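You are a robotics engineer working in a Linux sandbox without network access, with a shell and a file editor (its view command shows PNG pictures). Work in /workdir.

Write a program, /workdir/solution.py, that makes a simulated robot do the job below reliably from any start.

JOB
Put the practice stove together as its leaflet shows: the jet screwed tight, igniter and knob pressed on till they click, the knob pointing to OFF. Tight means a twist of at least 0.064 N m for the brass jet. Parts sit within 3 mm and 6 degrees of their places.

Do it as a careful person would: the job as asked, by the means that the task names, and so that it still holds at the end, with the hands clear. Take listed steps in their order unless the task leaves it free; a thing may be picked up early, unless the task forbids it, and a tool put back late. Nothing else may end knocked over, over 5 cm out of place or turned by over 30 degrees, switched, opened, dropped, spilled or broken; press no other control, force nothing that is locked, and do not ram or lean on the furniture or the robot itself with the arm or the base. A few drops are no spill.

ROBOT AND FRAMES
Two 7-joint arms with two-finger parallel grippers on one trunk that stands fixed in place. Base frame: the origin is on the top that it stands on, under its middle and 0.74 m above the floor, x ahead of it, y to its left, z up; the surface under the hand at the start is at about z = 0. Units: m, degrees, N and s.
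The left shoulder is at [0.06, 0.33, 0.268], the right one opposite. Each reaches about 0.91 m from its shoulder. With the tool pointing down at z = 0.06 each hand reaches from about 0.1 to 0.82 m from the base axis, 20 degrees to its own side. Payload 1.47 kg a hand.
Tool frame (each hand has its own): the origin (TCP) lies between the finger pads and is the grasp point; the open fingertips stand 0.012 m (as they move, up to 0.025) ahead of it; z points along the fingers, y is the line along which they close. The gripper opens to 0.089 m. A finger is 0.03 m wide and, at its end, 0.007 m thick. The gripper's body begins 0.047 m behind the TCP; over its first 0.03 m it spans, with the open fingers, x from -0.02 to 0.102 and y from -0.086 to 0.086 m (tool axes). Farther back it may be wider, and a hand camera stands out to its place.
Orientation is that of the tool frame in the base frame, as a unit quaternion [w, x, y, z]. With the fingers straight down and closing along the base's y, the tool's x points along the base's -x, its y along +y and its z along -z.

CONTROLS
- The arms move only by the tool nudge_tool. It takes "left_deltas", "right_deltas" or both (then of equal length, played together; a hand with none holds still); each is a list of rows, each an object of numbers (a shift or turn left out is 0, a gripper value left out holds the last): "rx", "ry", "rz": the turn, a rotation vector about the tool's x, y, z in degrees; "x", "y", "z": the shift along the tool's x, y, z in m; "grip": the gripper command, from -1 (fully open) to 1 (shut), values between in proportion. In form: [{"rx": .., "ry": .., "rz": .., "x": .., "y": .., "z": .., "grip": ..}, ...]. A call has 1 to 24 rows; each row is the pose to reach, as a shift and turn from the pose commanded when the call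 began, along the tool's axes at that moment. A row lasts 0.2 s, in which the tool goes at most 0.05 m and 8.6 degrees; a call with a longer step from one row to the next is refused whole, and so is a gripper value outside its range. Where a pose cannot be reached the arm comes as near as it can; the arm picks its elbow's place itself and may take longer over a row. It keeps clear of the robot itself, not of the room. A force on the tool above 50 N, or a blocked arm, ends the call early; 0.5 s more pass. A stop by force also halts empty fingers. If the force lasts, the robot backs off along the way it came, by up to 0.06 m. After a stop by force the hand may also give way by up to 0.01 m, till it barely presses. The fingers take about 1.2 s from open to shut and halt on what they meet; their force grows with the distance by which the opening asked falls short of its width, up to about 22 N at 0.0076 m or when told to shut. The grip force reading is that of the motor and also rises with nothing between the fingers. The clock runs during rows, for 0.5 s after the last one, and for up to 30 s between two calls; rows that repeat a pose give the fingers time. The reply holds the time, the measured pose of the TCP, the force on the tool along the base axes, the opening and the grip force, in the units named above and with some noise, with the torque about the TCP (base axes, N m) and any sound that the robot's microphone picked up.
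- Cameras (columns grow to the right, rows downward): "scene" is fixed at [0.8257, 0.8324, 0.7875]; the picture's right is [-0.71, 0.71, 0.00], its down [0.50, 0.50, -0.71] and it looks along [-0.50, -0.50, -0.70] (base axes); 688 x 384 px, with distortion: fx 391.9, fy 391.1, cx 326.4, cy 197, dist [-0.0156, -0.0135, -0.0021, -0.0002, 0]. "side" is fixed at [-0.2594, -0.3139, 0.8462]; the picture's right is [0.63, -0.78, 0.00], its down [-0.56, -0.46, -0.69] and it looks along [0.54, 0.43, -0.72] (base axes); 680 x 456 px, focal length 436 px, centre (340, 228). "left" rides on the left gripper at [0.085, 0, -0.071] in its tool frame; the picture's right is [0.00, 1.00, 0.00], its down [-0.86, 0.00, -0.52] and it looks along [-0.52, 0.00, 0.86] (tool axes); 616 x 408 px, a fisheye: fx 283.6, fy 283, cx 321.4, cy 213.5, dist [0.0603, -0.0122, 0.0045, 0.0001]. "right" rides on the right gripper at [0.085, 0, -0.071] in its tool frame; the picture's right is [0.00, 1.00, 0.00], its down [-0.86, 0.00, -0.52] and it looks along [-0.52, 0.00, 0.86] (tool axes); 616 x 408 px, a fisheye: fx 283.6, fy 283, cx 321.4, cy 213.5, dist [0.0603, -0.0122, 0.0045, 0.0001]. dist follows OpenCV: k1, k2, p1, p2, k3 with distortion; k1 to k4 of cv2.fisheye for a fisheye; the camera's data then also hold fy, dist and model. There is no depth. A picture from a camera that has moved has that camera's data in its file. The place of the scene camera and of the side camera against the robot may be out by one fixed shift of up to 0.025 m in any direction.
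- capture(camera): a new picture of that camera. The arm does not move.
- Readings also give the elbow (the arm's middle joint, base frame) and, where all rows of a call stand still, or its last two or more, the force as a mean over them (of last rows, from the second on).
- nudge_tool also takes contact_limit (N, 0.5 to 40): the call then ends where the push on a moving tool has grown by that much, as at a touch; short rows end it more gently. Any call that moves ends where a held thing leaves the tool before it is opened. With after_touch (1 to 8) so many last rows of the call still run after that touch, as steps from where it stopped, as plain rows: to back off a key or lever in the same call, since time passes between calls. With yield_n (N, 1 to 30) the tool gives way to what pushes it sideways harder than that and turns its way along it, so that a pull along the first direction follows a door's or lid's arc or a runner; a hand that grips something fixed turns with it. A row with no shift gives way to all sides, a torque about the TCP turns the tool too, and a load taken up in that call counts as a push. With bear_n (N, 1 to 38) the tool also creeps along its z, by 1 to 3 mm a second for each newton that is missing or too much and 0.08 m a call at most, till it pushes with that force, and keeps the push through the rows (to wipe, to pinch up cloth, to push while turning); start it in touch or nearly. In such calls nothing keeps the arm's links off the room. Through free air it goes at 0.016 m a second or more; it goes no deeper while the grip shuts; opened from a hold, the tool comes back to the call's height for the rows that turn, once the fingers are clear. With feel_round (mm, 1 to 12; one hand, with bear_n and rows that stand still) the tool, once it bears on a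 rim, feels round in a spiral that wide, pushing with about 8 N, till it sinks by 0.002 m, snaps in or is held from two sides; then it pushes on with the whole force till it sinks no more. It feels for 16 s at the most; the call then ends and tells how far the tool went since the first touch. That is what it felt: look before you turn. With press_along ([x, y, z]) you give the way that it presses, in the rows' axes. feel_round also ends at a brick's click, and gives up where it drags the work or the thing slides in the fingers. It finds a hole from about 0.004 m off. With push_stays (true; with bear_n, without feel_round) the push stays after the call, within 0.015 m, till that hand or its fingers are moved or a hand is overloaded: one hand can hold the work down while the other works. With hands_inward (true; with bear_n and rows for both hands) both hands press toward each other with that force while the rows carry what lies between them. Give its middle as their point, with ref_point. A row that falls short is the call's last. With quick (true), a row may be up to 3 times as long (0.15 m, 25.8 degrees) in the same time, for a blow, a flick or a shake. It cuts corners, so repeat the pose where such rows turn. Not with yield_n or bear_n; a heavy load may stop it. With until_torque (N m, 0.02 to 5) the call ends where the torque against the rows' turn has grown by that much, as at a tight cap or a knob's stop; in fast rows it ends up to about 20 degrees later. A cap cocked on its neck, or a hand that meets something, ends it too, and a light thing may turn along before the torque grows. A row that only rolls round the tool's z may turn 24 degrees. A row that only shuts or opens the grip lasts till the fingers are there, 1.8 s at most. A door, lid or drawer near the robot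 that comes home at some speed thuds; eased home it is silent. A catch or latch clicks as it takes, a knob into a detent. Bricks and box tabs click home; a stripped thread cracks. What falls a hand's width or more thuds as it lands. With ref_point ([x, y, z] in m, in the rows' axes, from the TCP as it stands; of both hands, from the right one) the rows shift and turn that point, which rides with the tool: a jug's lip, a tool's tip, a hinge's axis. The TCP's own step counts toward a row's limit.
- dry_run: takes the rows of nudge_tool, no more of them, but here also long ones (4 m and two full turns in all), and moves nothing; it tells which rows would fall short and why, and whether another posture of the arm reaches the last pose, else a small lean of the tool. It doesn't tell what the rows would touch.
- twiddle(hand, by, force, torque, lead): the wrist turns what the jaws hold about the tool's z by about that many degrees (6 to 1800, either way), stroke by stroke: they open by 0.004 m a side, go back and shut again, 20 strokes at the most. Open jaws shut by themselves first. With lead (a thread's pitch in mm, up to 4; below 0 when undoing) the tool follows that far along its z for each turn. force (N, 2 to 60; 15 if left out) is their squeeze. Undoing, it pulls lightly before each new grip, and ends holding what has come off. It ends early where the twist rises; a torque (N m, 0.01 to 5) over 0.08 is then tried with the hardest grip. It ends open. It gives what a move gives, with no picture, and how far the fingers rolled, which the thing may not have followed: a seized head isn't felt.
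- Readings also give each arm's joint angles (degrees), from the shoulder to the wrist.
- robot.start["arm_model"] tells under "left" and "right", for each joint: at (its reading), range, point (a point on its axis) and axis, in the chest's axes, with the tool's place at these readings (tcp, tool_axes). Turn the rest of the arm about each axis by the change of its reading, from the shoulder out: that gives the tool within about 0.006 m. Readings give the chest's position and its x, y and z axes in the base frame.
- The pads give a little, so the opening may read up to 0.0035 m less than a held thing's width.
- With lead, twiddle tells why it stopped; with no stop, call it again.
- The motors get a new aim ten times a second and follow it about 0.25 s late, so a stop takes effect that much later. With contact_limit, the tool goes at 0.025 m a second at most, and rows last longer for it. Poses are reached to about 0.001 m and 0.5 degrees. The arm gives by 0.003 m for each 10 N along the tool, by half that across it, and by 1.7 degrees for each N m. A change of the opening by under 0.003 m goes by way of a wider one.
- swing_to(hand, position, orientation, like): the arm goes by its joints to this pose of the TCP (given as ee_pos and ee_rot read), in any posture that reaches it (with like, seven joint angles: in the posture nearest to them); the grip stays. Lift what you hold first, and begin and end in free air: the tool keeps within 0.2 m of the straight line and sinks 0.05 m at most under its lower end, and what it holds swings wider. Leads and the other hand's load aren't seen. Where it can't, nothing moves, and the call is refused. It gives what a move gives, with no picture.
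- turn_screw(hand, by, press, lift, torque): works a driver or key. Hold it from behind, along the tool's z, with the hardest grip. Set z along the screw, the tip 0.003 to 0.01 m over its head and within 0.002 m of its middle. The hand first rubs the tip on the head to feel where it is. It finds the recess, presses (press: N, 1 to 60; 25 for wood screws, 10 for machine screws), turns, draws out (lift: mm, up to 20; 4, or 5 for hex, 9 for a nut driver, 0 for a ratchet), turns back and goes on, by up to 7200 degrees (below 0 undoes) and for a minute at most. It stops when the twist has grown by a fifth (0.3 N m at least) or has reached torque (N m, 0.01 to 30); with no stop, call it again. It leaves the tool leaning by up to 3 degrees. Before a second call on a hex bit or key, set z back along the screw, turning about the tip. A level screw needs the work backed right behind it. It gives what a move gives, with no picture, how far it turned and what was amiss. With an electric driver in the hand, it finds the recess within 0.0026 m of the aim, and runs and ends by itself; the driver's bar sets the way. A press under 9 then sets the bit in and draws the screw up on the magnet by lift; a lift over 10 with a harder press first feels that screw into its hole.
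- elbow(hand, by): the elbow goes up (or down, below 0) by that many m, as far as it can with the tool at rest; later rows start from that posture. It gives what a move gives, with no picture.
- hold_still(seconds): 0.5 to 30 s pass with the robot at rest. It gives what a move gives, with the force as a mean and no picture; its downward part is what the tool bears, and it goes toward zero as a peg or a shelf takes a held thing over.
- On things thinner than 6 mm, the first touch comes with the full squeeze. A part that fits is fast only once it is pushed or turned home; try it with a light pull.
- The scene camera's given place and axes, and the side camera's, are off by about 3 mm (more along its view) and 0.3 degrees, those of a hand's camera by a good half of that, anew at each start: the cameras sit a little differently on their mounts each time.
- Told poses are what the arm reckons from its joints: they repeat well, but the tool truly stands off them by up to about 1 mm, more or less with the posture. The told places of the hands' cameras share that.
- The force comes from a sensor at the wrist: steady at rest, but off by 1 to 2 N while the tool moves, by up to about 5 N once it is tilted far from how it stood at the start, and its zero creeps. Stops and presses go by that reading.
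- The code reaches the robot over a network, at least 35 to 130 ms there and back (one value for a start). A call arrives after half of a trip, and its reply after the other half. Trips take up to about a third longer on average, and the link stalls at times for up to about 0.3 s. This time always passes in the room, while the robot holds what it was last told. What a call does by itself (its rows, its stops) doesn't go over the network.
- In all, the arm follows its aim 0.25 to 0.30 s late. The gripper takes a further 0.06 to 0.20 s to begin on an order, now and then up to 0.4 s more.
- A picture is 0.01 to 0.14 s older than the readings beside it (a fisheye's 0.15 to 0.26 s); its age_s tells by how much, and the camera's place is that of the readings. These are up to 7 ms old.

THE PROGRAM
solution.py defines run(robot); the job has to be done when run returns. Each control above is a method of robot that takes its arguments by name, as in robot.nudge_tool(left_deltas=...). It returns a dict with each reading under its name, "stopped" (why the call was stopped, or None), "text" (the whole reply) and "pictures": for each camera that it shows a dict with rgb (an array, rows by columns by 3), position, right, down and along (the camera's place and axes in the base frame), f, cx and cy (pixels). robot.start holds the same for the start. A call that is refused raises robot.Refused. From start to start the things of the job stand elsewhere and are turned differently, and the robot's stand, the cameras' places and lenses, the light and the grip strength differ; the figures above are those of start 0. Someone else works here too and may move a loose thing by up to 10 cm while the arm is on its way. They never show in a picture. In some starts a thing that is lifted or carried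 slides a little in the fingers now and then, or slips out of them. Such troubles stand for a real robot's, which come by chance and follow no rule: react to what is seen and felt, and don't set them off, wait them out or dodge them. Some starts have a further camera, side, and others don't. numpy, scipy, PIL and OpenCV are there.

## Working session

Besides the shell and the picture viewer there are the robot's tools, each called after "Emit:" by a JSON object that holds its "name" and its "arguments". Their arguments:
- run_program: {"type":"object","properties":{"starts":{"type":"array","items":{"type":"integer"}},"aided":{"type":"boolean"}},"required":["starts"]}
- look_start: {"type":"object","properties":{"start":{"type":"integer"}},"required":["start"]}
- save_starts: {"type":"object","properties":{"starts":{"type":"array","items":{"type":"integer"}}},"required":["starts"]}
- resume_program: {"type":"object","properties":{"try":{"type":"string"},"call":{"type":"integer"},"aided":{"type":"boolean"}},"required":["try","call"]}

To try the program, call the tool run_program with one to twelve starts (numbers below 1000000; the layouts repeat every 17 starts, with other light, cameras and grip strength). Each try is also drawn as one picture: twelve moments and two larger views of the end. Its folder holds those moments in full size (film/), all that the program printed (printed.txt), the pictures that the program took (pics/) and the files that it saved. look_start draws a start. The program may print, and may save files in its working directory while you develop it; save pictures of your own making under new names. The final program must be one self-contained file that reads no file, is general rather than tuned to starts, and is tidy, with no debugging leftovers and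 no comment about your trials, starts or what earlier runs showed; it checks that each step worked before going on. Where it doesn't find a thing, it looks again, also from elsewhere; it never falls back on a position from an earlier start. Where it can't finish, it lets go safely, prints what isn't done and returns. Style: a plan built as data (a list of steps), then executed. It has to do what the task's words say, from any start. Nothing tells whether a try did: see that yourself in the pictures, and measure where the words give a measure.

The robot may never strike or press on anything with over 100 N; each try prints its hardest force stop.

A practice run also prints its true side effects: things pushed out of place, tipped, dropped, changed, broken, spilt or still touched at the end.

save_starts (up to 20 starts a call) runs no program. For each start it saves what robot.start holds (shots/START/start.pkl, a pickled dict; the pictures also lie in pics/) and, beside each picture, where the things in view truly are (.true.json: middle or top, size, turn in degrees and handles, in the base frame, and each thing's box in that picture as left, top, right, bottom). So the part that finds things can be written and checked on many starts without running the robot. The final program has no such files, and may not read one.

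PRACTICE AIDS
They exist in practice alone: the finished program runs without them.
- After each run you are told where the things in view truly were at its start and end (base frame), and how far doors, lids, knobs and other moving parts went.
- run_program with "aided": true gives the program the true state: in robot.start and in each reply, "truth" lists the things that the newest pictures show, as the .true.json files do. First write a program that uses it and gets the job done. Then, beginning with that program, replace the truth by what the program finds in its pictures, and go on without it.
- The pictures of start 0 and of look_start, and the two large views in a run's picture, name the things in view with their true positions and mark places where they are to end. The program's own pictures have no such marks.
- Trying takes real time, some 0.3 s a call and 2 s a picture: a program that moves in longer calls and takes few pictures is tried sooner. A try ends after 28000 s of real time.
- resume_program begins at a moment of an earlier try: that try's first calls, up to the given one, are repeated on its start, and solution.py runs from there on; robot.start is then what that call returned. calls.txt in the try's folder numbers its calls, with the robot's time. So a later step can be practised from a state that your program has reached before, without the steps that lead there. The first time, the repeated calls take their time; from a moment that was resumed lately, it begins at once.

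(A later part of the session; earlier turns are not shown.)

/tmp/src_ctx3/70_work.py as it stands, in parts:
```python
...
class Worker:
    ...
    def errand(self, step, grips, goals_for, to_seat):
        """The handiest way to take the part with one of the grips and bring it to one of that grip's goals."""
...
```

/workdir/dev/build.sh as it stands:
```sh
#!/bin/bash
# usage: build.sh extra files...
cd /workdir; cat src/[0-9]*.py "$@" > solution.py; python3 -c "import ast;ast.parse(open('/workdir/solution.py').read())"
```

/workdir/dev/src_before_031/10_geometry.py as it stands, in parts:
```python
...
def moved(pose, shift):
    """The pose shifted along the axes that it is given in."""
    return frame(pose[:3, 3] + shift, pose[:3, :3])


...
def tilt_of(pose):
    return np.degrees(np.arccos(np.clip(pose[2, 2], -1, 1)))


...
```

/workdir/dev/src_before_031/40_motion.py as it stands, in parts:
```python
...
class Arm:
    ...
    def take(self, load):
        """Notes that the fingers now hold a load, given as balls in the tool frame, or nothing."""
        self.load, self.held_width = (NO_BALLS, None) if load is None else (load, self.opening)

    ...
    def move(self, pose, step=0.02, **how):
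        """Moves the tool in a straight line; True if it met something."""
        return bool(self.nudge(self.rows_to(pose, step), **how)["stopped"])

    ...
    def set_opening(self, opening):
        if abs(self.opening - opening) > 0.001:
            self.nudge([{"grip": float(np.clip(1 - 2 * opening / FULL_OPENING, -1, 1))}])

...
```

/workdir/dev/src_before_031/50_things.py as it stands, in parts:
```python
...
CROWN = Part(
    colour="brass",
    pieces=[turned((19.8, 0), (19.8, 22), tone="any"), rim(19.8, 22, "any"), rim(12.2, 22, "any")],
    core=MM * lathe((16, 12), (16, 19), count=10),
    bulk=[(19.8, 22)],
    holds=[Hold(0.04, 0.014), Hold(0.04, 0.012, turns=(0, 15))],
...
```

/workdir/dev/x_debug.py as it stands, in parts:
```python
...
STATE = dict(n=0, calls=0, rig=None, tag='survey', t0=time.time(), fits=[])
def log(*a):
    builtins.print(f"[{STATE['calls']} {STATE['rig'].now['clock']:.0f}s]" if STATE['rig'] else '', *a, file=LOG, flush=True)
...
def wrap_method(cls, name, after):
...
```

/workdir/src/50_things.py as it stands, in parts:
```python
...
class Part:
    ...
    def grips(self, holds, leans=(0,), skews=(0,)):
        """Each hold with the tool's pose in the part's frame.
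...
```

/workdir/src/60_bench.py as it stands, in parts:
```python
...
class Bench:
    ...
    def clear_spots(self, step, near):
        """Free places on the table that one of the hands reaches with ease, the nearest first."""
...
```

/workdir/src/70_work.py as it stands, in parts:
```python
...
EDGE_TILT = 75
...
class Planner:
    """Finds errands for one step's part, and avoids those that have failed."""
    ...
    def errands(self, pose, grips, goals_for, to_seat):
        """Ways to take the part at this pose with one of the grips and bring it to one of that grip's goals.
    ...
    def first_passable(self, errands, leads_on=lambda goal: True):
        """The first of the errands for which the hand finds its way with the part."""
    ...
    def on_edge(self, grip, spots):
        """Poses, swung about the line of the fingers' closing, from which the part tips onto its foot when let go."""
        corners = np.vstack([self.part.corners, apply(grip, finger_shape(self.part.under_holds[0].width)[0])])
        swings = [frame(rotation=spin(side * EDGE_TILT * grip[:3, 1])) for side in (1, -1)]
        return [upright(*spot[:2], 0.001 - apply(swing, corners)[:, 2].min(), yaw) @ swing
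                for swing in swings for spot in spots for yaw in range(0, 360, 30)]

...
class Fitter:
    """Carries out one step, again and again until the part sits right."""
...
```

```bash
cd /workdir/dev; cat > x_flip.py <<'EOF'


# ---- development only: turns flat parts upside down on purpose, to practise the recovery
QUIET = GO_ON = True
ROUNDS = 14
ONLY = ('burner', 'flame', 'crown')
FLIPPED = set()
_plan = Planner.plan
def plan(self):
    global EDGE_TILT
    part = self.part
    if part.waist and self.step.name not in FLIPPED:
        pose = self.bench.poses[self.step.name]; self.wrist_may_flip, self.spare = False, 0.014
        spots = self.bench.clear_spots(self.step, pose[:3, 3]); EDGE_TILT = 122 if part is CROWN else 108
        hold = replace(part.holds[0], aside=0 if part.bore else 0.011)
        try: e = self.first_passable(self.errands(pose, part.grips([hold], (-40, 62)), lambda grip: self.on_edge(grip, spots), False))
        finally: EDGE_TILT = 75
        log(' FLIP plan', e and (e.arm.name, e.goal[:3, 3] * 1000, 180 - tilt_of(e.goal @ e.planned)))
        if e: e.flip = True; return e
        FLIPPED.add(self.step.name)
    return _plan(self)
Planner.plan = plan
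_let_go = Fitter.let_go
def let_go(self, pose):
    if getattr(self.errand, 'flip', False):
        FLIPPED.add(self.step.name); arm = self.errand.arm
        arm.take(None); arm.set_opening(arm.opening + 0.012)
        arm.move(moved(arm.pose, -self.part.radius * arm.pose[:3, 2]), 0.005, contact_limit=4)
    _let_go(self, pose)
Fitter.let_go = let_go
wrap_method(Bench, 'which_way_up', lambda s, r, step, v, d, found: step.part.waist and log('  way up: %.0f key %.2f -> %.0f key %.2f; other %.2f' % (tilt_of(found.pose), found.key_support, tilt_of(r.pose), r.key_support, STATE['fits'][-1].key_support)))
EOF
./build.sh dev/x_debug.py dev/x_flip.py
```

```text
(no output)
```

Emit:
{"name": "run_program", "arguments": {"starts": [84,85,86,87,88,89], "aided": true}}

```text
start 84: the program ran to its end; ended at 2023 s after 1148 calls; force stops 0; side effects: none; picture: runs/031_start84/film.png
truly, at the start (base frame, m): drip ring middle [0.463, 0.41, 0.007], turned 79.0 degrees; burner cup middle [0.241, 0.251, 0.018], turned 18.0 degrees; brass flame ring middle [0.207, 0.438, 0.009], turned 59.0 degrees; flame ring cover middle [0.309, -0.41, 0.006], turned 88.0 degrees; brass crown middle [0.225, -0.272, 0.011], turned -163.0 degrees; crown cap middle [0.079, -0.14, 0.007], turned -147.0 degrees; pan prong middle [0.515, -0.258, 0.044], turned 171.0 degrees; pan prong middle [0.507, -0.308, 0.044], turned 171.0 degrees; pan prong middle [0.5, -0.357, 0.044], turned 171.0 degrees; pan prong middle [0.492, -0.406, 0.044], turned 171.0 degrees; brass jet middle [0.166, -0.103, 0.008], turned 15.0 degrees; spark igniter middle [0.105, 0.014, 0.017], turned -71.0 degrees; stove knob middle [0.302, -0.287, 0.014], turned -171.0 degrees; stove leaflet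 middle [0.625, 0.002, 0.133], turned -88.0 degrees; practice stove middle [0.32, -0.026, 0.047], turned -90.0 degrees; prong holder middle [0.497, -0.331, 0.018], turned -99.0 degrees
truly, at the end (base frame, m): drip ring middle [0.463, 0.41, 0.007], turned 79.0 degrees; burner cup middle [0.327, 0.03, 0.088], turned -90.0 degrees; brass flame ring middle [0.403, -0.551, 0.009], turned 14.0 degrees; flame ring cover middle [0.221, -0.369, 0.006], turned 13.0 degrees; brass crown middle [0.32, 0.03, 0.11], turned -104.0 degrees; crown cap middle [0.319, 0.03, 0.122], turned -177.0 degrees; pan prong middle [0.515, -0.258, 0.044], turned 171.0 degrees; pan prong middle [0.507, -0.308, 0.044], turned 171.0 degrees; pan prong middle [0.5, -0.357, 0.044], turned 171.0 degrees; pan prong middle [0.492, -0.406, 0.044], turned 171.0 degrees; brass jet middle [0.166, -0.103, 0.008], turned 15.0 degrees; spark igniter middle [0.105, 0.014, 0.017], turned -71.0 degrees; stove knob middle [0.302, -0.287, 0.014], turned -171.0 degrees; prong holder middle [0.497, -0.331, 0.018], turned -99.0 degrees
Not done: igniter, jet, drip ring, burner cup, flame ring, flame ring cover, pan prong 1, pan prong 2, pan prong 3, pan prong 4, knob

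start 85: the program ran to its end; ended at 2021 s after 1056 calls; force stops 0; side effects: none; picture: runs/031_start85/film.png
truly, at the start (base frame, m): drip ring middle [0.55, 0.65, 0.007], turned -21.0 degrees; burner cup middle [0.24, 0.412, 0.018], turned -177.0 degrees; brass flame ring middle [0.29, 0.647, 0.009], turned 143.0 degrees; flame ring cover middle [0.119, -0.126, 0.006], turned -128.0 degrees; brass crown middle [0.229, -0.073, 0.011], turned -16.0 degrees; crown cap middle [0.268, -0.251, 0.007], turned 71.0 degrees; pan prong middle [0.384, -0.058, 0.044], turned -178.0 degrees; pan prong middle [0.385, -0.108, 0.044], turned -178.0 degrees; pan prong middle [0.387, -0.158, 0.044], turned -178.0 degrees; pan prong middle [0.389, -0.208, 0.044], turned -178.0 degrees; brass jet middle [0.165, 0.201, 0.008], turned -98.0 degrees; spark igniter middle [0.221, 0.5, 0.017], turned 177.0 degrees; stove knob middle [0.115, 0.215, 0.014], turned 119.0 degrees; stove leaflet middle [0.577, 0.271, 0.133], turned -89.0 degrees; practice stove middle [0.32, 0.174, 0.047], turned -90.0 degrees; prong holder middle [0.38, -0.134, 0.018], turned -88.0 degrees
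truly, at the end (base frame, m): drip ring middle [0.55, 0.65, 0.007], turned -21.0 degrees; burner cup middle [0.327, 0.23, 0.088], turned -91.0 degrees; brass flame ring middle [0.536, -0.306, 0.009], turned -99.0 degrees; flame ring cover middle [0.13, -0.121, 0.006], turned -145.0 degrees; brass crown middle [0.321, 0.23, 0.11], turned 14.0 degrees; crown cap middle [0.32, 0.23, 0.122], turned 71.0 degrees; pan prong middle [0.383, -0.059, 0.044], turned -179.0 degrees; pan prong middle [0.384, -0.109, 0.044], turned -179.0 degrees; pan prong middle [0.385, -0.159, 0.044], turned -179.0 degrees; pan prong middle [0.385, -0.207, 0.045], turned -175.0 degrees; brass jet middle [0.165, 0.201, 0.008], turned -98.0 degrees; spark igniter middle [0.221, 0.5, 0.017], turned 177.0 degrees; stove knob middle [0.115, 0.215, 0.014], turned 119.0 degrees; practice stove middle [0.32, 0.174, 0.047], turned -90.0 degrees; stove leaflet middle [0.577, 0.271, 0.133], turned -89.0 degrees
Not done: igniter, jet, drip ring, burner cup, flame ring, flame ring cover, pan prong 1, pan prong 2, pan prong 3, pan prong 4, knob

start 86: the program ran to its end; ended at 2398 s after 1302 calls; force stops 0; side effects: none; picture: runs/031_start86/film.png
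truly, at the start (base frame, m): drip ring middle [0.431, 0.489, 0.007], turned -44.0 degrees; burner cup middle [0.207, 0.36, 0.018], turned 1.0 degrees; brass flame ring middle [0.124, 0.52, 0.009], turned -132.0 degrees; flame ring cover middle [0.167, -0.245, 0.006], turned -89.0 degrees; brass crown middle [0.023, -0.204, 0.011], turned 80.0 degrees; crown cap middle [0.135, -0.405, 0.007], turned 91.0 degrees; pan prong middle [0.42, -0.199, 0.044], turned 173.0 degrees; pan prong middle [0.414, -0.249, 0.044], turned 173.0 degrees; pan prong middle [0.408, -0.298, 0.044], turned 173.0 degrees; pan prong middle [0.403, -0.348, 0.044], turned 173.0 degrees; brass jet middle [-0.004, 0.238, 0.008], turned 53.0 degrees; spark igniter middle [0.35, 0.268, 0.017], turned 172.0 degrees; stove knob middle [0.286, -0.205, 0.014], turned -49.0 degrees; stove leaflet middle [0.504, 0.094, 0.133], turned -92.0 degrees; practice stove middle [0.22, 0.074, 0.047], turned -90.0 degrees; prong holder middle [0.405, -0.273, 0.018], turned -97.0 degrees
truly, at the end (base frame, m): drip ring middle [0.431, 0.489, 0.007], turned -44.0 degrees; burner cup middle [0.226, 0.13, 0.088], turned -90.0 degrees; brass flame ring middle [0.293, 0.629, 0.009], turned 34.0 degrees; flame ring cover middle [0.187, -0.184, 0.006], turned -95.0 degrees; brass crown middle [0.22, 0.13, 0.11], turned -44.0 degrees; crown cap middle [0.22, 0.13, 0.122], turned -169.0 degrees; pan prong middle [0.42, -0.199, 0.044], turned 173.0 degrees; pan prong middle [0.414, -0.249, 0.044], turned 173.0 degrees; pan prong middle [0.408, -0.298, 0.044], turned 173.0 degrees; pan prong middle [0.403, -0.348, 0.044], turned 173.0 degrees; brass jet middle [-0.004, 0.238, 0.008], turned 53.0 degrees; spark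 igniter middle [0.35, 0.268, 0.017], turned 172.0 degrees; stove knob middle [0.286, -0.205, 0.014], turned -49.0 degrees; prong holder middle [0.405, -0.273, 0.018], turned -97.0 degrees
Not done: igniter, jet, drip ring, burner cup, flame ring, flame ring cover, pan prong 1, pan prong 2, pan prong 3, pan prong 4, knob

start 87: the program ran to its end; ended at 1804 s after 1076 calls; force stops 0; side effects: ring outer on the floor; picture: runs/031_start87/film.png
truly, at the start (base frame, m): drip ring middle [0.56, 0.471, 0.007], turned 176.0 degrees; burner cup middle [0.276, 0.32, 0.018], turned 13.0 degrees; brass flame ring middle [0.332, 0.475, 0.009], turned -159.0 degrees; flame ring cover middle [0.323, -0.224, 0.006], turned -121.0 degrees; brass crown middle [0.333, -0.368, 0.011], turned 158.0 degrees; crown cap middle [0.379, -0.467, 0.007], turned 112.0 degrees; pan prong middle [0.478, -0.16, 0.044], turned 177.0 degrees; pan prong middle [0.475, -0.21, 0.044], turned 177.0 degrees; pan prong middle [0.472, -0.26, 0.044], turned 177.0 degrees; pan prong middle [0.469, -0.31, 0.044], turned 177.0 degrees; brass jet middle [0.13, 0.237, 0.008], turned -179.0 degrees; spark igniter middle [0.138, 0.399, 0.017], turned 167.0 degrees; stove knob middle [0.09, -0.231, 0.014], turned 113.0 degrees; practice stove middle [0.32, 0.074, 0.047], turned -90.0 degrees; stove leaflet middle [0.577, 0.1, 0.133], turned -89.0 degrees; prong holder middle [0.468, -0.234, 0.018], turned -93.0 degrees
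truly, at the end (base frame, m): drip ring middle [0.56, 0.471, 0.007], turned 176.0 degrees; burner cup middle [0.327, 0.13, 0.088], turned -90.0 degrees; flame ring cover middle [0.311, -0.21, 0.006], turned -117.0 degrees; brass crown middle [0.32, 0.13, 0.11], turned 158.0 degrees; crown cap middle [0.319, 0.131, 0.122], turned 142.0 degrees; pan prong middle [0.478, -0.16, 0.044], turned 177.0 degrees; pan prong middle [0.475, -0.21, 0.044], turned 177.0 degrees; pan prong middle [0.472, -0.26, 0.044], turned 177.0 degrees; pan prong middle [0.469, -0.31, 0.044], turned 177.0 degrees; brass jet middle [0.13, 0.237, 0.008], turned -179.0 degrees; spark igniter middle [0.138, 0.399, 0.017], turned 167.0 degrees; stove knob middle [0.09, -0.231, 0.014], turned 113.0 degrees; prong holder middle [0.468, -0.234, 0.018], turned -93.0 degrees
Not done: igniter, jet, drip ring, burner cup, flame ring, flame ring cover, pan prong 1, pan prong 2, pan prong 3, pan prong 4, knob

start 88: the program ran to its end; ended at 1723 s after 1015 calls; force stops 0; side effects: none; picture: runs/031_start88/film.png
truly, at the start (base frame, m): drip ring middle [0.479, 0.491, 0.007], turned 105.0 degrees; burner cup middle [0.288, 0.356, 0.018], turned -28.0 degrees; brass flame ring middle [0.161, 0.531, 0.009], turned 155.0 degrees; flame ring cover middle [0.316, -0.237, 0.006], turned -1.0 degrees; brass crown middle [0.48, -0.078, 0.011], turned -76.0 degrees; crown cap middle [0.429, -0.431, 0.007], turned -51.0 degrees; pan prong middle [0.476, -0.17, 0.044], turned 180.0 degrees; pan prong middle [0.476, -0.22, 0.044], turned 180.0 degrees; pan prong middle [0.476, -0.27, 0.044], turned 180.0 degrees; pan prong middle [0.476, -0.32, 0.044], turned 180.0 degrees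; brass jet middle [0.481, 0.124, 0.008], turned 38.0 degrees; spark igniter middle [0.443, 0.341, 0.017], turned 157.0 degrees; stove knob middle [0.193, -0.307, 0.014], turned -161.0 degrees; practice stove middle [0.32, 0.074, 0.047], turned -90.0 degrees; stove leaflet middle [0.629, 0.1, 0.133], turned -90.0 degrees; prong holder middle [0.47, -0.245, 0.018], turned -90.0 degrees
truly, at the end (base frame, m): drip ring middle [0.479, 0.491, 0.007], turned 105.0 degrees; burner cup middle [0.327, 0.13, 0.088], turned -90.0 degrees; brass flame ring middle [0.218, 0.63, 0.009], turned 48.0 degrees; flame ring cover middle [0.305, -0.236, 0.006], turned 2.0 degrees; brass crown middle [0.32, 0.13, 0.11], turned -46.0 degrees; crown cap middle [0.32, 0.13, 0.122], turned 100.0 degrees; pan prong middle [0.476, -0.17, 0.044], turned 180.0 degrees; pan prong middle [0.476, -0.22, 0.044], turned 180.0 degrees; pan prong middle [0.476, -0.27, 0.044], turned 180.0 degrees; pan prong middle [0.476, -0.32, 0.044], turned 180.0 degrees; brass jet middle [0.481, 0.124, 0.008], turned 38.0 degrees; spark igniter middle [0.443, 0.341, 0.017], turned 157.0 degrees; stove knob middle [0.193, -0.307, 0.014], turned -161.0 degrees; prong holder middle [0.47, -0.245, 0.018], turned -90.0 degrees
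Not done: igniter, jet, drip ring, burner cup, flame ring, flame ring cover, pan prong 1, pan prong 2, pan prong 3, pan prong 4, knob

start 89: the program ran to its end; ended at 2063 s after 1086 calls; force stops 0; side effects: none; picture: runs/031_start89/film.png
truly, at the start (base frame, m): drip ring middle [0.488, 0.512, 0.007], turned 97.0 degrees; burner cup middle [0.306, 0.387, 0.018], turned -156.0 degrees; brass flame ring middle [0.169, 0.551, 0.009], turned 101.0 degrees; flame ring cover middle [0.297, -0.168, 0.006], turned 93.0 degrees; brass crown middle [0.227, -0.372, 0.011], turned 102.0 degrees; crown cap middle [0.147, 0.163, 0.007], turned -163.0 degrees; pan prong middle [0.55, -0.162, 0.044], turned 177.0 degrees; pan prong middle [0.547, -0.212, 0.044], turned 177.0 degrees; pan prong middle [0.544, -0.262, 0.044], turned 177.0 degrees; pan prong middle [0.541, -0.312, 0.044], turned 177.0 degrees; brass jet middle [0.138, 0.414, 0.008], turned -172.0 degrees; spark igniter middle [0.164, 0.271, 0.017], turned -160.0 degrees; stove knob middle [0.057, -0.126, 0.014], turned -40.0 degrees; practice stove middle [0.32, 0.075, 0.047], turned -90.0 degrees; stove leaflet middle [0.63, 0.104, 0.133], turned -91.0 degrees; prong holder middle [0.539, -0.237, 0.018], turned -93.0 degrees
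truly, at the end (base frame, m): drip ring middle [0.488, 0.512, 0.007], turned 97.0 degrees; burner cup middle [0.327, 0.13, 0.088], turned -90.0 degrees; brass flame ring middle [0.373, -0.312, 0.009], turned 175.0 degrees; flame ring cover middle [0.32, 0.132, 0.094], turned 163.0 degrees; brass crown middle [0.32, 0.13, 0.11], turned -136.0 degrees; crown cap middle [0.32, 0.13, 0.122], turned -163.0 degrees; pan prong middle [0.55, -0.162, 0.044], turned 177.0 degrees; pan prong middle [0.547, -0.212, 0.044], turned 177.0 degrees; pan prong middle [0.544, -0.262, 0.044], turned 177.0 degrees; pan prong middle [0.541, -0.312, 0.044], turned 177.0 degrees; brass jet middle [0.138, 0.414, 0.008], turned -172.0 degrees; spark igniter middle [0.164, 0.271, 0.017], turned -160.0 degrees; stove knob middle [0.057, -0.126, 0.014], turned -40.0 degrees
Not done: igniter, jet, drip ring, burner cup, flame ring, flame ring cover, pan prong 1, pan prong 2, pan prong 3, pan prong 4, knob
```

```bash
cd /workdir/runs; sed -n '/===== burner cup/,/===== pan prong 1/p' 031_start88/log.txt | grep -v "guesses" | sed -E 's/^\[([0-9]+) [0-9]+s\]/\1/' | cut -c1-210 | head -150
```

```text
64 ===== burner cup real 146
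73  RECOGNISE 017_burner-cup_close_in 3 [291.9 352.   17.8] True none | truth-est [ 0.5 -0.   1. ] tilt 0 vs 0.1
73  plan right seat from [284.2 349.9  -0.8] q [72. 66.  0. 36. -0. 79.  9.] [ 61.  13.   0. 108.  -0.  59.  61.] lean 0 w 28 reach 0 tool tilt 0 goal tilt 0
83  refine 020_burner-cup_pick True 0.55/474 | truth-est [0.9 0.2 1. ] tilt 0 vs 0.1
88  grip 021_burner-cup_pick 0.80/460 max 0.80 open 27.9 moved [ 0.6 -0.4 -0.6] [-0.1 -0.6  0.2] | truth-est [-0.4 -0.1 -0.1] tilt 0 vs 0.4
96  grip 022_burner-cup_bring 0.68/406 max 0.68 open 27.9 moved [-0.5  0.3  0.1] [ 0.1  0.3 -0.1] | truth-est [ 0.1  0.5 -0.1] tilt 0 vs 0.4
96  stove 0.96/137 [319.9 129.3] 0.11
100     nudge_tool {'contact_limit': 3} stopped in row 19 (right hand): the force on the tool changed by as much as was asked; the []
100  insert True [-0.4  0.2  0.3]
109  stove 0.94/296 [319.9 129.4] 0.13
109 PRINT burner cup: list index out of range
122  RECOGNISE 025_burner-cup_close_in 3 [326.8 129.3  87.8] True none | truth-est [-0.5  0.1  0.3] tilt 0 vs 0.0
122  plan left seat from [319.5 129.9  70. ] q [ 38. -24.   0. 150.  -0.  54. -52.] [ 38. -25.   0. 149.  -0.  56. -52.] lean 0 w 28 reach 0 tool tilt 0 goal tilt 0
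128  refine 028_burner-cup_pick True 0.74/456 | truth-est [-0.1  0.4  0.3] tilt 0 vs 0.0
133  grip 029_burner-cup_pick 0.84/374 max 0.84 open 26.4 moved [ 0.3  0.7 -0.3] [ 0.1  0.2 -0.3] | truth-est [ 0.6  1.1 -0.6] tilt 0 vs 0.2
136  grip 030_burner-cup_bring 0.83/366 max 0.83 open 26.4 moved [-0.  -0.1 -0. ] [ 0.  0. -0.] | truth-est [0.1 0.9 0.1] tilt 0 vs 0.2
136  stove 1.00/109 [319.7 129.6] -0.01
140     nudge_tool {'contact_limit': 3} stopped in row 19 (left hand): the force on the tool changed by as much as was asked; the  []
140  insert True [0.1 0.3 0.7]
149  stove 0.98/267 [319.7 129.5] -0.01
149 PRINT burner cup: list index out of range
158  RECOGNISE 033_burner-cup_close_in 3 [326.6 129.6  87.8] True none | truth-est [0.4 0.1 0.3] tilt 0 vs 0.0
158  plan left seat from [320.7 130.   70. ] q [ 37. -24.   0. 150.  -0.  54. -53.] [ 38. -25.   0. 149.  -0.  56. -52.] lean 0 w 28 reach 0 tool tilt 0 goal tilt 0
164  refine 036_burner-cup_pick True 0.76/458 | truth-est [0.9 0.5 0.3] tilt 0 vs 0.0
169  grip 037_burner-cup_pick 0.80/374 max 0.80 open 26.4 moved [-0.1  0.5 -0.5] [ 0.2  0.  -0.2] | truth-est [ 0.1  1.  -0.3] tilt 0 vs 0.0
172  grip 038_burner-cup_bring 0.79/365 max 0.79 open 26.4 moved [-0.1  0.   0.1] [ 0.1  0.1 -0. ] | truth-est [ 0.2  1.3 -0.5] tilt 0 vs 0.1
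172  stove 1.00/109 [319.7 129.5] -0.02
176     nudge_tool {'contact_limit': 3} stopped in row 19 (left hand): the force on the tool changed by as much as was asked; the  []
176  insert True [-0.3 -0.5  0.7]
185  stove 0.98/267 [319.8 129.4] -0.01
185 PRINT burner cup: list index out of range
194  RECOGNISE 041_burner-cup_close_in 3 [326.6 129.5  87.8] True none | truth-est [0.  0.  0.7] tilt 0 vs 0.4
194  plan left seat from [320.1 128.9  69.5] q [ 38. -24.   0. 150.   0.  54. -53.] [ 38. -25.   0. 149.  -0.  56. -52.] lean 0 w 28 reach 0 tool tilt 0 goal tilt 0
200  refine 044_burner-cup_pick True 0.71/450 | truth-est [ 0.1 -0.5  0.7] tilt 0 vs 0.4
205  grip 045_burner-cup_pick 0.83/377 max 0.83 open 26.4 moved [ 0.8  0.4 -0.8] [-0.  -0.4 -0.5] | truth-est [0.1 0.6 0.3] tilt 0 vs 0.1
208  grip 046_burner-cup_bring 0.81/371 max 0.81 open 26.4 moved [-0.3  0.2  0.3] [0.1 0.  0. ] | truth-est [-0.1  0.7  0.1] tilt 1 vs 0.4
208  stove 1.00/110 [319.8 129.7] -0.03
212     nudge_tool {'contact_limit': 3} stopped in row 19 (left hand): the force on the tool changed by as much as was asked; the  []
212  insert True [0.3 0.3 0.1]
221  stove 0.99/267 [319.8 129.5] -0.02
221 PRINT burner cup: list index out of range
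230  RECOGNISE 049_burner-cup_close_in 3 [326.7 129.7  87.8] True none | truth-est [0.7 0.8 0.3] tilt 0 vs 0.0
230  plan left seat from [320.4 130.2  70. ] q [ 37. -24.   0. 150.  -0.  54. -53.] [ 38. -25.   0. 149.  -0.  56. -52.] lean 0 w 28 reach 0 tool tilt 0 goal tilt 0
236  refine 052_burner-cup_pick True 0.73/458 | truth-est [1.  1.2 0.3] tilt 0 vs 0.0
241  grip 053_burner-cup_pick 0.79/375 max 0.79 open 26.4 moved [ 0.2  0.6 -0.7] [ 0.1  0.2 -0.5] | truth-est [ 1.   0.7 -0.1] tilt 0 vs 0.2
244  grip 054_burner-cup_bring 0.80/368 max 0.80 open 26.4 moved [-0.  -0.2  0.3] [0. 0. 0.] | truth-est [ 0.5  1.2 -0. ] tilt 0 vs 0.1
244  stove 1.00/108 [319.8 129.4] -0.01
248     nudge_tool {'contact_limit': 3} stopped in row 19 (left hand): the force on the tool changed by as much as was asked; the  []
248  insert True [0.  0.5 0.7]
257  stove 0.98/267 [319.9 129.6] -0.03
257 PRINT burner cup: list index out of range
266  RECOGNISE 057_burner-cup_close_in 3 [326.7 129.4  87.8] True none | truth-est [0.1 0.9 0.7] tilt 0 vs 0.3
266  plan left seat from [319.9 130.   69.5] q [ 37. -24.   0. 150.   0.  54. -53.] [ 38. -25.   0. 149.  -0.  56. -52.] lean 0 w 28 reach 0 tool tilt 0 goal tilt 0
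272  refine 060_burner-cup_pick True 0.72/450 | truth-est [0.2 0.8 0.7] tilt 0 vs 0.3
277  grip 061_burner-cup_pick 0.82/375 max 0.82 open 26.4 moved [ 0.5  0.3 -1. ] [ 0.1 -0.4  0. ] | truth-est [ 0.8  0.5 -0. ] tilt 0 vs 0.1
280  grip 062_burner-cup_bring 0.80/367 max 0.80 open 26.4 moved [ 0.2  0.3 -0. ] [ 0.1  0.2 -0.1] | truth-est [ 0.7  0.8 -0.3] tilt 0 vs 0.2
280  stove 1.00/109 [319.8 129.4] -0.02
284     nudge_tool {'contact_limit': 3} stopped in row 19 (left hand): the force on the tool changed by as much as was asked; the  []
284  insert True [ 0.3 -0.1  0.8]
293  stove 1.00/267 [319.8 129.4] 0.00
293 PRINT burner cup: list index out of range
302  RECOGNISE 065_burner-cup_close_in 3 [326.7 129.4  87.8] True none | truth-est [ 0.3 -0.   0.3] tilt 0 vs 0.0
302  plan left seat from [320.8 130.1  70. ] q [ 37. -24.   0. 150.  -0.  54. -53.] [ 38. -25.   0. 149.  -0.  56. -52.] lean 0 w 28 reach 0 tool tilt 0 goal tilt 0
308  refine 068_burner-cup_pick True 0.76/455 | truth-est [0.5 0.2 0.3] tilt 0 vs 0.0
313  grip 069_burner-cup_pick 0.82/375 max 0.82 open 26.4 moved [ 0.6  0.4 -0.5] [ 0.2  0.  -0.3] | truth-est [ 0.2  0.5 -0.1] tilt 0 vs 0.1
316  grip 070_burner-cup_bring 0.81/366 max 0.81 open 26.4 moved [ 0.   0.  -0.2] [ 0.  -0.1  0. ] | truth-est [ 0.8  0.6 -0.2] tilt 0 vs 0.1
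316  stove 1.00/109 [319.8 129.4] -0.01
320     nudge_tool {'contact_limit': 3} stopped in row 19 (left hand): the force on the tool changed by as much as was asked; the  []
320  insert True [ 0.1 -0.3  0.6]
329  stove 0.98/267 [319.8 129.4] -0.02
329 PRINT burner cup: list index out of range
338  RECOGNISE 073_burner-cup_close_in 3 [326.7 129.4  87.8] True none | truth-est [0.3 0.4 0.2] tilt 0 vs 0.0
338  plan left seat from [319.8 129.6  70. ] q [ 38. -24.   0. 150.  -0.  54. -53.] [ 38. -25.   0. 149.  -0.  56. -52.] lean 0 w 28 reach 0 tool tilt 0 goal tilt 0
344  refine 076_burner-cup_pick True 0.71/451 | truth-est [0.6 0.3 0.2] tilt 0 vs 0.0
349  grip 077_burner-cup_pick 0.86/374 max 0.87 open 26.7 moved [ 0.7  0.7 -0.4] [ 0.1 -0.2 -0.2] | truth-est [ 0.6  0.7 -0.3] tilt 0 vs 0.2
352  grip 078_burner-cup_bring 0.87/370 max 0.87 open 26.7 moved [-0.  -0.1 -0.2] [ 0.1  0.  -0.1] | truth-est [ 0.1  1.1 -0.5] tilt 0 vs 0.4
352  stove 1.00/109 [319.9 129.5] -0.01
356     nudge_tool {'contact_limit': 3} stopped in row 19 (left hand): the force on the tool changed by as much as was asked; the  []
356  insert True [-0.2  0.4  1.1]
365  stove 0.99/268 [319.8 129.5] -0.01
365 PRINT burner cup: list index out of range
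374  RECOGNISE 081_burner-cup_close_in 3 [326.9 129.5  87.8] True none | truth-est [-0.   0.7  0.3] tilt 0 vs 0.0
374  plan left seat from [320.1 130.3  70. ] q [ 38. -24.   0. 150.  -0.  54. -53.] [ 38. -25.   0. 149.  -0.  56. -52.] lean 0 w 28 reach 0 tool tilt 0 goal tilt 0
380  refine 084_burner-cup_pick True 0.75/453 | truth-est [-0.1  1.   0.3] tilt 0 vs 0.0
385  grip 085_burner-cup_pick 0.81/373 max 0.81 open 26.4 moved [ 0.1  0.3 -0.4] [ 0.1  0.  -0.2] | truth-est [ 0.7  0.7 -0.2] tilt 0 vs 0.1
388  grip 086_burner-cup_bring 0.79/370 max 0.79 open 26.4 moved [0.2 0.2 0.2] [ 0. -0.  0.] | truth-est [0.1 1.2 0. ] tilt 0 vs 0.1
388  stove 1.00/111 [319.7 129.4] -0.02
392     nudge_tool {'contact_limit': 3} stopped in row 19 (left hand): the force on the tool changed by as much as was asked; the  []
392  insert True [ 0.3 -0.   0.4]
401  stove 0.98/268 [319.8 129.3] -0.01
401 PRINT burner cup: list index out of range
410  RECOGNISE 089_burner-cup_close_in 3 [326.7 129.4  87.8] True none | truth-est [0.8 0.3 0.3] tilt 0 vs 0.0
410  plan left seat from [320.3 129.7  70. ] q [ 38. -24.   0. 150.  -0.  54. -52.] [ 38. -25.   0. 149.  -0.  56. -52.] lean 0 w 28 reach 0 tool tilt 0 goal tilt 0
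416  refine 092_burner-cup_pick True 0.73/455 | truth-est [1.  0.3 0.3] tilt 0 vs 0.0
421  grip 093_burner-cup_pick 0.83/376 max 0.83 open 26.4 moved [ 0.3  0.3 -0.2] [0.2 0.  0.1] | truth-est [0.5 0.7 0.2] tilt 0 vs 0.2
423   DROP at [319.9 129.4 181.9] open 0.0 
423 PRINT burner cup: it slipped out of the fingers
435  RECOGNISE 094_burner-cup_close_in 3 [326.4 129.7 110. ] True none | truth-est [0.2 0.7 0.3] tilt 0 vs 0.0
435  plan left seat from [316.8 130.3  70. ] q [ 38. -25.   0. 150.  -0.  54. -52.] [ 38. -25.   0. 149.  -0.  56. -52.] lean 0 w 28 reach 0 tool tilt 0 goal tilt 0
441  refine 097_burner-cup_pick True 0.77/452 | truth-est [0.3 0.9 0.3] tilt 0 vs 0.0
446  grip 098_burner-cup_pick 0.79/366 max 0.80 open 26.4 moved [ 0.   0.8 -0.3] [ 0.1  0.1 -0.3] | truth-est [0.6 0.7 0.1] tilt 0 vs 0.1
449  grip 099_burner-cup_bring 0.80/366 max 0.80 open 26.4 moved [-0.  -0.2 -0.1] [0. 0. 0.] | truth-est [0.9 1.3 0.3] tilt 0 vs 0.2
449  stove 1.00/110 [319.7 129.5] -0.01
453     nudge_tool {'contact_limit': 3} stopped in row 19 (left hand): the force on the tool changed by as much as was asked; the  []
453  insert True [0.1 0.2 0.4]
462  stove 0.98/267 [319.9 129.5] -0.00
462 PRINT burner cup: list index out of range
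471  RECOGNISE 102_burner-cup_close_in 3 [326.6 129.5  87.8] True none | truth-est [-0.2 -0.2  0.3] tilt 0 vs 0.0
471  plan left seat from [320.3 130.2  70. ] q [ 38. -24.   0. 150.  -0.  54. -53.] [ 38. -25.   0. 149.  -0.  56. -52.] lean 0 w 28 reach 0 tool tilt 0 goal tilt 0
477  refine 105_burner-cup_pick True 0.73/453 | truth-est [0.3 0.1 0.3] tilt 0 vs 0.0
482  grip 106_burner-cup_pick 0.80/376 max 0.80 open 26.4 moved [ 0.3  0.4 -0.2] [ 0.1  0.2 -0.4] | truth-est [ 0.1  0.6 -0.4] tilt 0 vs 0.2
485  grip 107_burner-cup_bring 0.80/367 max 0.80 open 26.4 moved [-0.1  0.1  0. ] [-0. -0. -0.] | truth-est [0.5 1.2 0.4] tilt 0 vs 0.2
485  stove 1.00/110 [319.9 129.5] -0.01
489     nudge_tool {'contact_limit': 3} stopped in row 19 (left hand): the force on the tool changed by as much as was asked; the  []
489  insert True [ 0.6 -0.1  0.2]
498  stove 1.00/266 [319.7 129.4] -0.01
498 PRINT burner cup: list index out of range
507  RECOGNISE 110_burner-cup_close_in 3 [326.8 129.5  87.8] True none | truth-est [0.4 0.2 0.3] tilt 0 vs 0.0
507  plan left seat from [320.6 129.9  70. ] q [ 38. -24.   0. 150.  -0.  54. -53.] [ 38. -25.   0. 149.  -0.  56. -52.] lean 0 w 28 reach 0 tool tilt 0 goal tilt 0
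513  refine 113_burner-cup_pick True 0.74/447 | truth-est [0.8 0.1 0.3] tilt 0 vs 0.0
518  grip 114_burner-cup_pick 0.80/378 max 0.80 open 26.4 moved [ 0.3  0.5 -0.4] [ 0.2  0.1 -0.3] | truth-est [0.1 1.1 0.4] tilt 0 vs 0.1
521  grip 115_burner-cup_bring 0.80/373 max 0.80 open 26.4 moved [0.4 0.  0.1] [0.  0.1 0. ] | truth-est [ 0.8  0.7 -0.3] tilt 0 vs 0.1
521  stove 1.00/110 [319.7 129.5] -0.03
525     nudge_tool {'contact_limit': 3} stopped in row 19 (left hand): the force on the tool changed by as much as was asked; the  []
525  insert True [-0.7 -0.6  0.5]
534  stove 0.99/268 [319.8 129.6] -0.01
534 PRINT burner cup: list index out of range
534 PRINT SKIPPED burner cup the burner cup could not be put in place
534 ===== flame ring real 1129
534  FLIP plan ('left', array([330. , 640. ,  49.9]), np.float64(68.0))
540  refine 118_flame-ring_pick True 0.71/280 | truth-est [0.  0.5 0.4] tilt 0 vs 0.0
540  FLIP plan ('left', array([330. , 640. ,  49.9]), np.float64(68.0))
545  refine 119_flame-ring_pick True 0.76/213 | truth-est [0.9 0.8 0.4] tilt 0 vs 0.0
550  grip 120_flame-ring_pick 0.48/208 max 0.92 open 15.5 moved [ 7.9 -0.8 -4.3] [-0.5  0.3  2.8] | truth-est [1.5 1.6 0.5] tilt 2 vs 2.4
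553     swing_to {} stopped (left hand): the held thing left the tool; the commanded pose is now the measured  []
553   DROP at [240.5 620.   76.8] open 0.0 stopped (left hand): the held thing left the tool; the comma
553 PRINT flame ring: it slipped out of the fingers
569   way up: 0 key 0.40 -> 0 key 0.40; other 0.23
569  RECOGNISE 121_flame-ring_close_in 3 [189.7 604.7  30. ] True 0.51/1051 | truth-est [0.4 0.7 0.4] tilt 0 vs 0.0
569  FLIP plan ('left', array([210. , 640. ,  49.9]), np.float64(67.99999999999999))
576  refine 124_flame-ring_pick True 0.65/209 | truth-est [1.4 3.2 0.4] tilt 0 vs 0.0
581  grip 125_flame-ring_pick 0.40/209 max 0.58 open 16.1 moved [ 3.2 -0.8  0.7] [ 2.3  0.3 -0.8] | truth-est [6.4 7.6 2.9] tilt 1 vs 2.3
588  grip 126_flame-ring_bring 0.50/218 max 0.87 open 15.2 moved [ 5.8  1.8 -7. ] [-3.8 -3.9 -2. ] | truth-est [ 0.5  0.1 -0.7] tilt 104 vs 104.1
593     nudge_tool {'contact_limit': 3} stopped in row 12 (left hand): the force on the tool changed by as much as was asked; the  []
609   way up: 180 key 0.66 -> 180 key 0.66; other 0.40
609  RECOGNISE 127_flame-ring_close_in 3 [205.9 647.1  30. ] True 0.75/677 | truth-est [0.1 0.7 0.4] tilt 180 vs 180.0
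609  plan left spot [300.  640.   43.6] from [171.9 675.3  17.2] q [-11.  55. -55. 100.   5.  97. 135.] [-55.  33.   0.  95.   4.  95.   4.] lean 118 w 68 reach 0 tool tilt 62 goal tilt 75
617  refine 130_flame-ring_pick True 0.84/491 | truth-est [0.3 0.4 0.4] tilt 180 vs 180.0
622  grip 131_flame-ring_pick 0.75/428 max 0.78 open 69.8 moved [-0.1 -0.4  0.6] [ 0.4 -0.4  0.3] | truth-est [0.  0.2 1. ] tilt 180 vs 179.3
628  grip 132_flame-ring_bring 0.81/426 max 0.83 open 69.8 moved [ 0.2  0.2 -0.1] [-0.3  0.3 -0.1] | truth-est [0.7 0.8 0.4] tilt 75 vs 75.2
```

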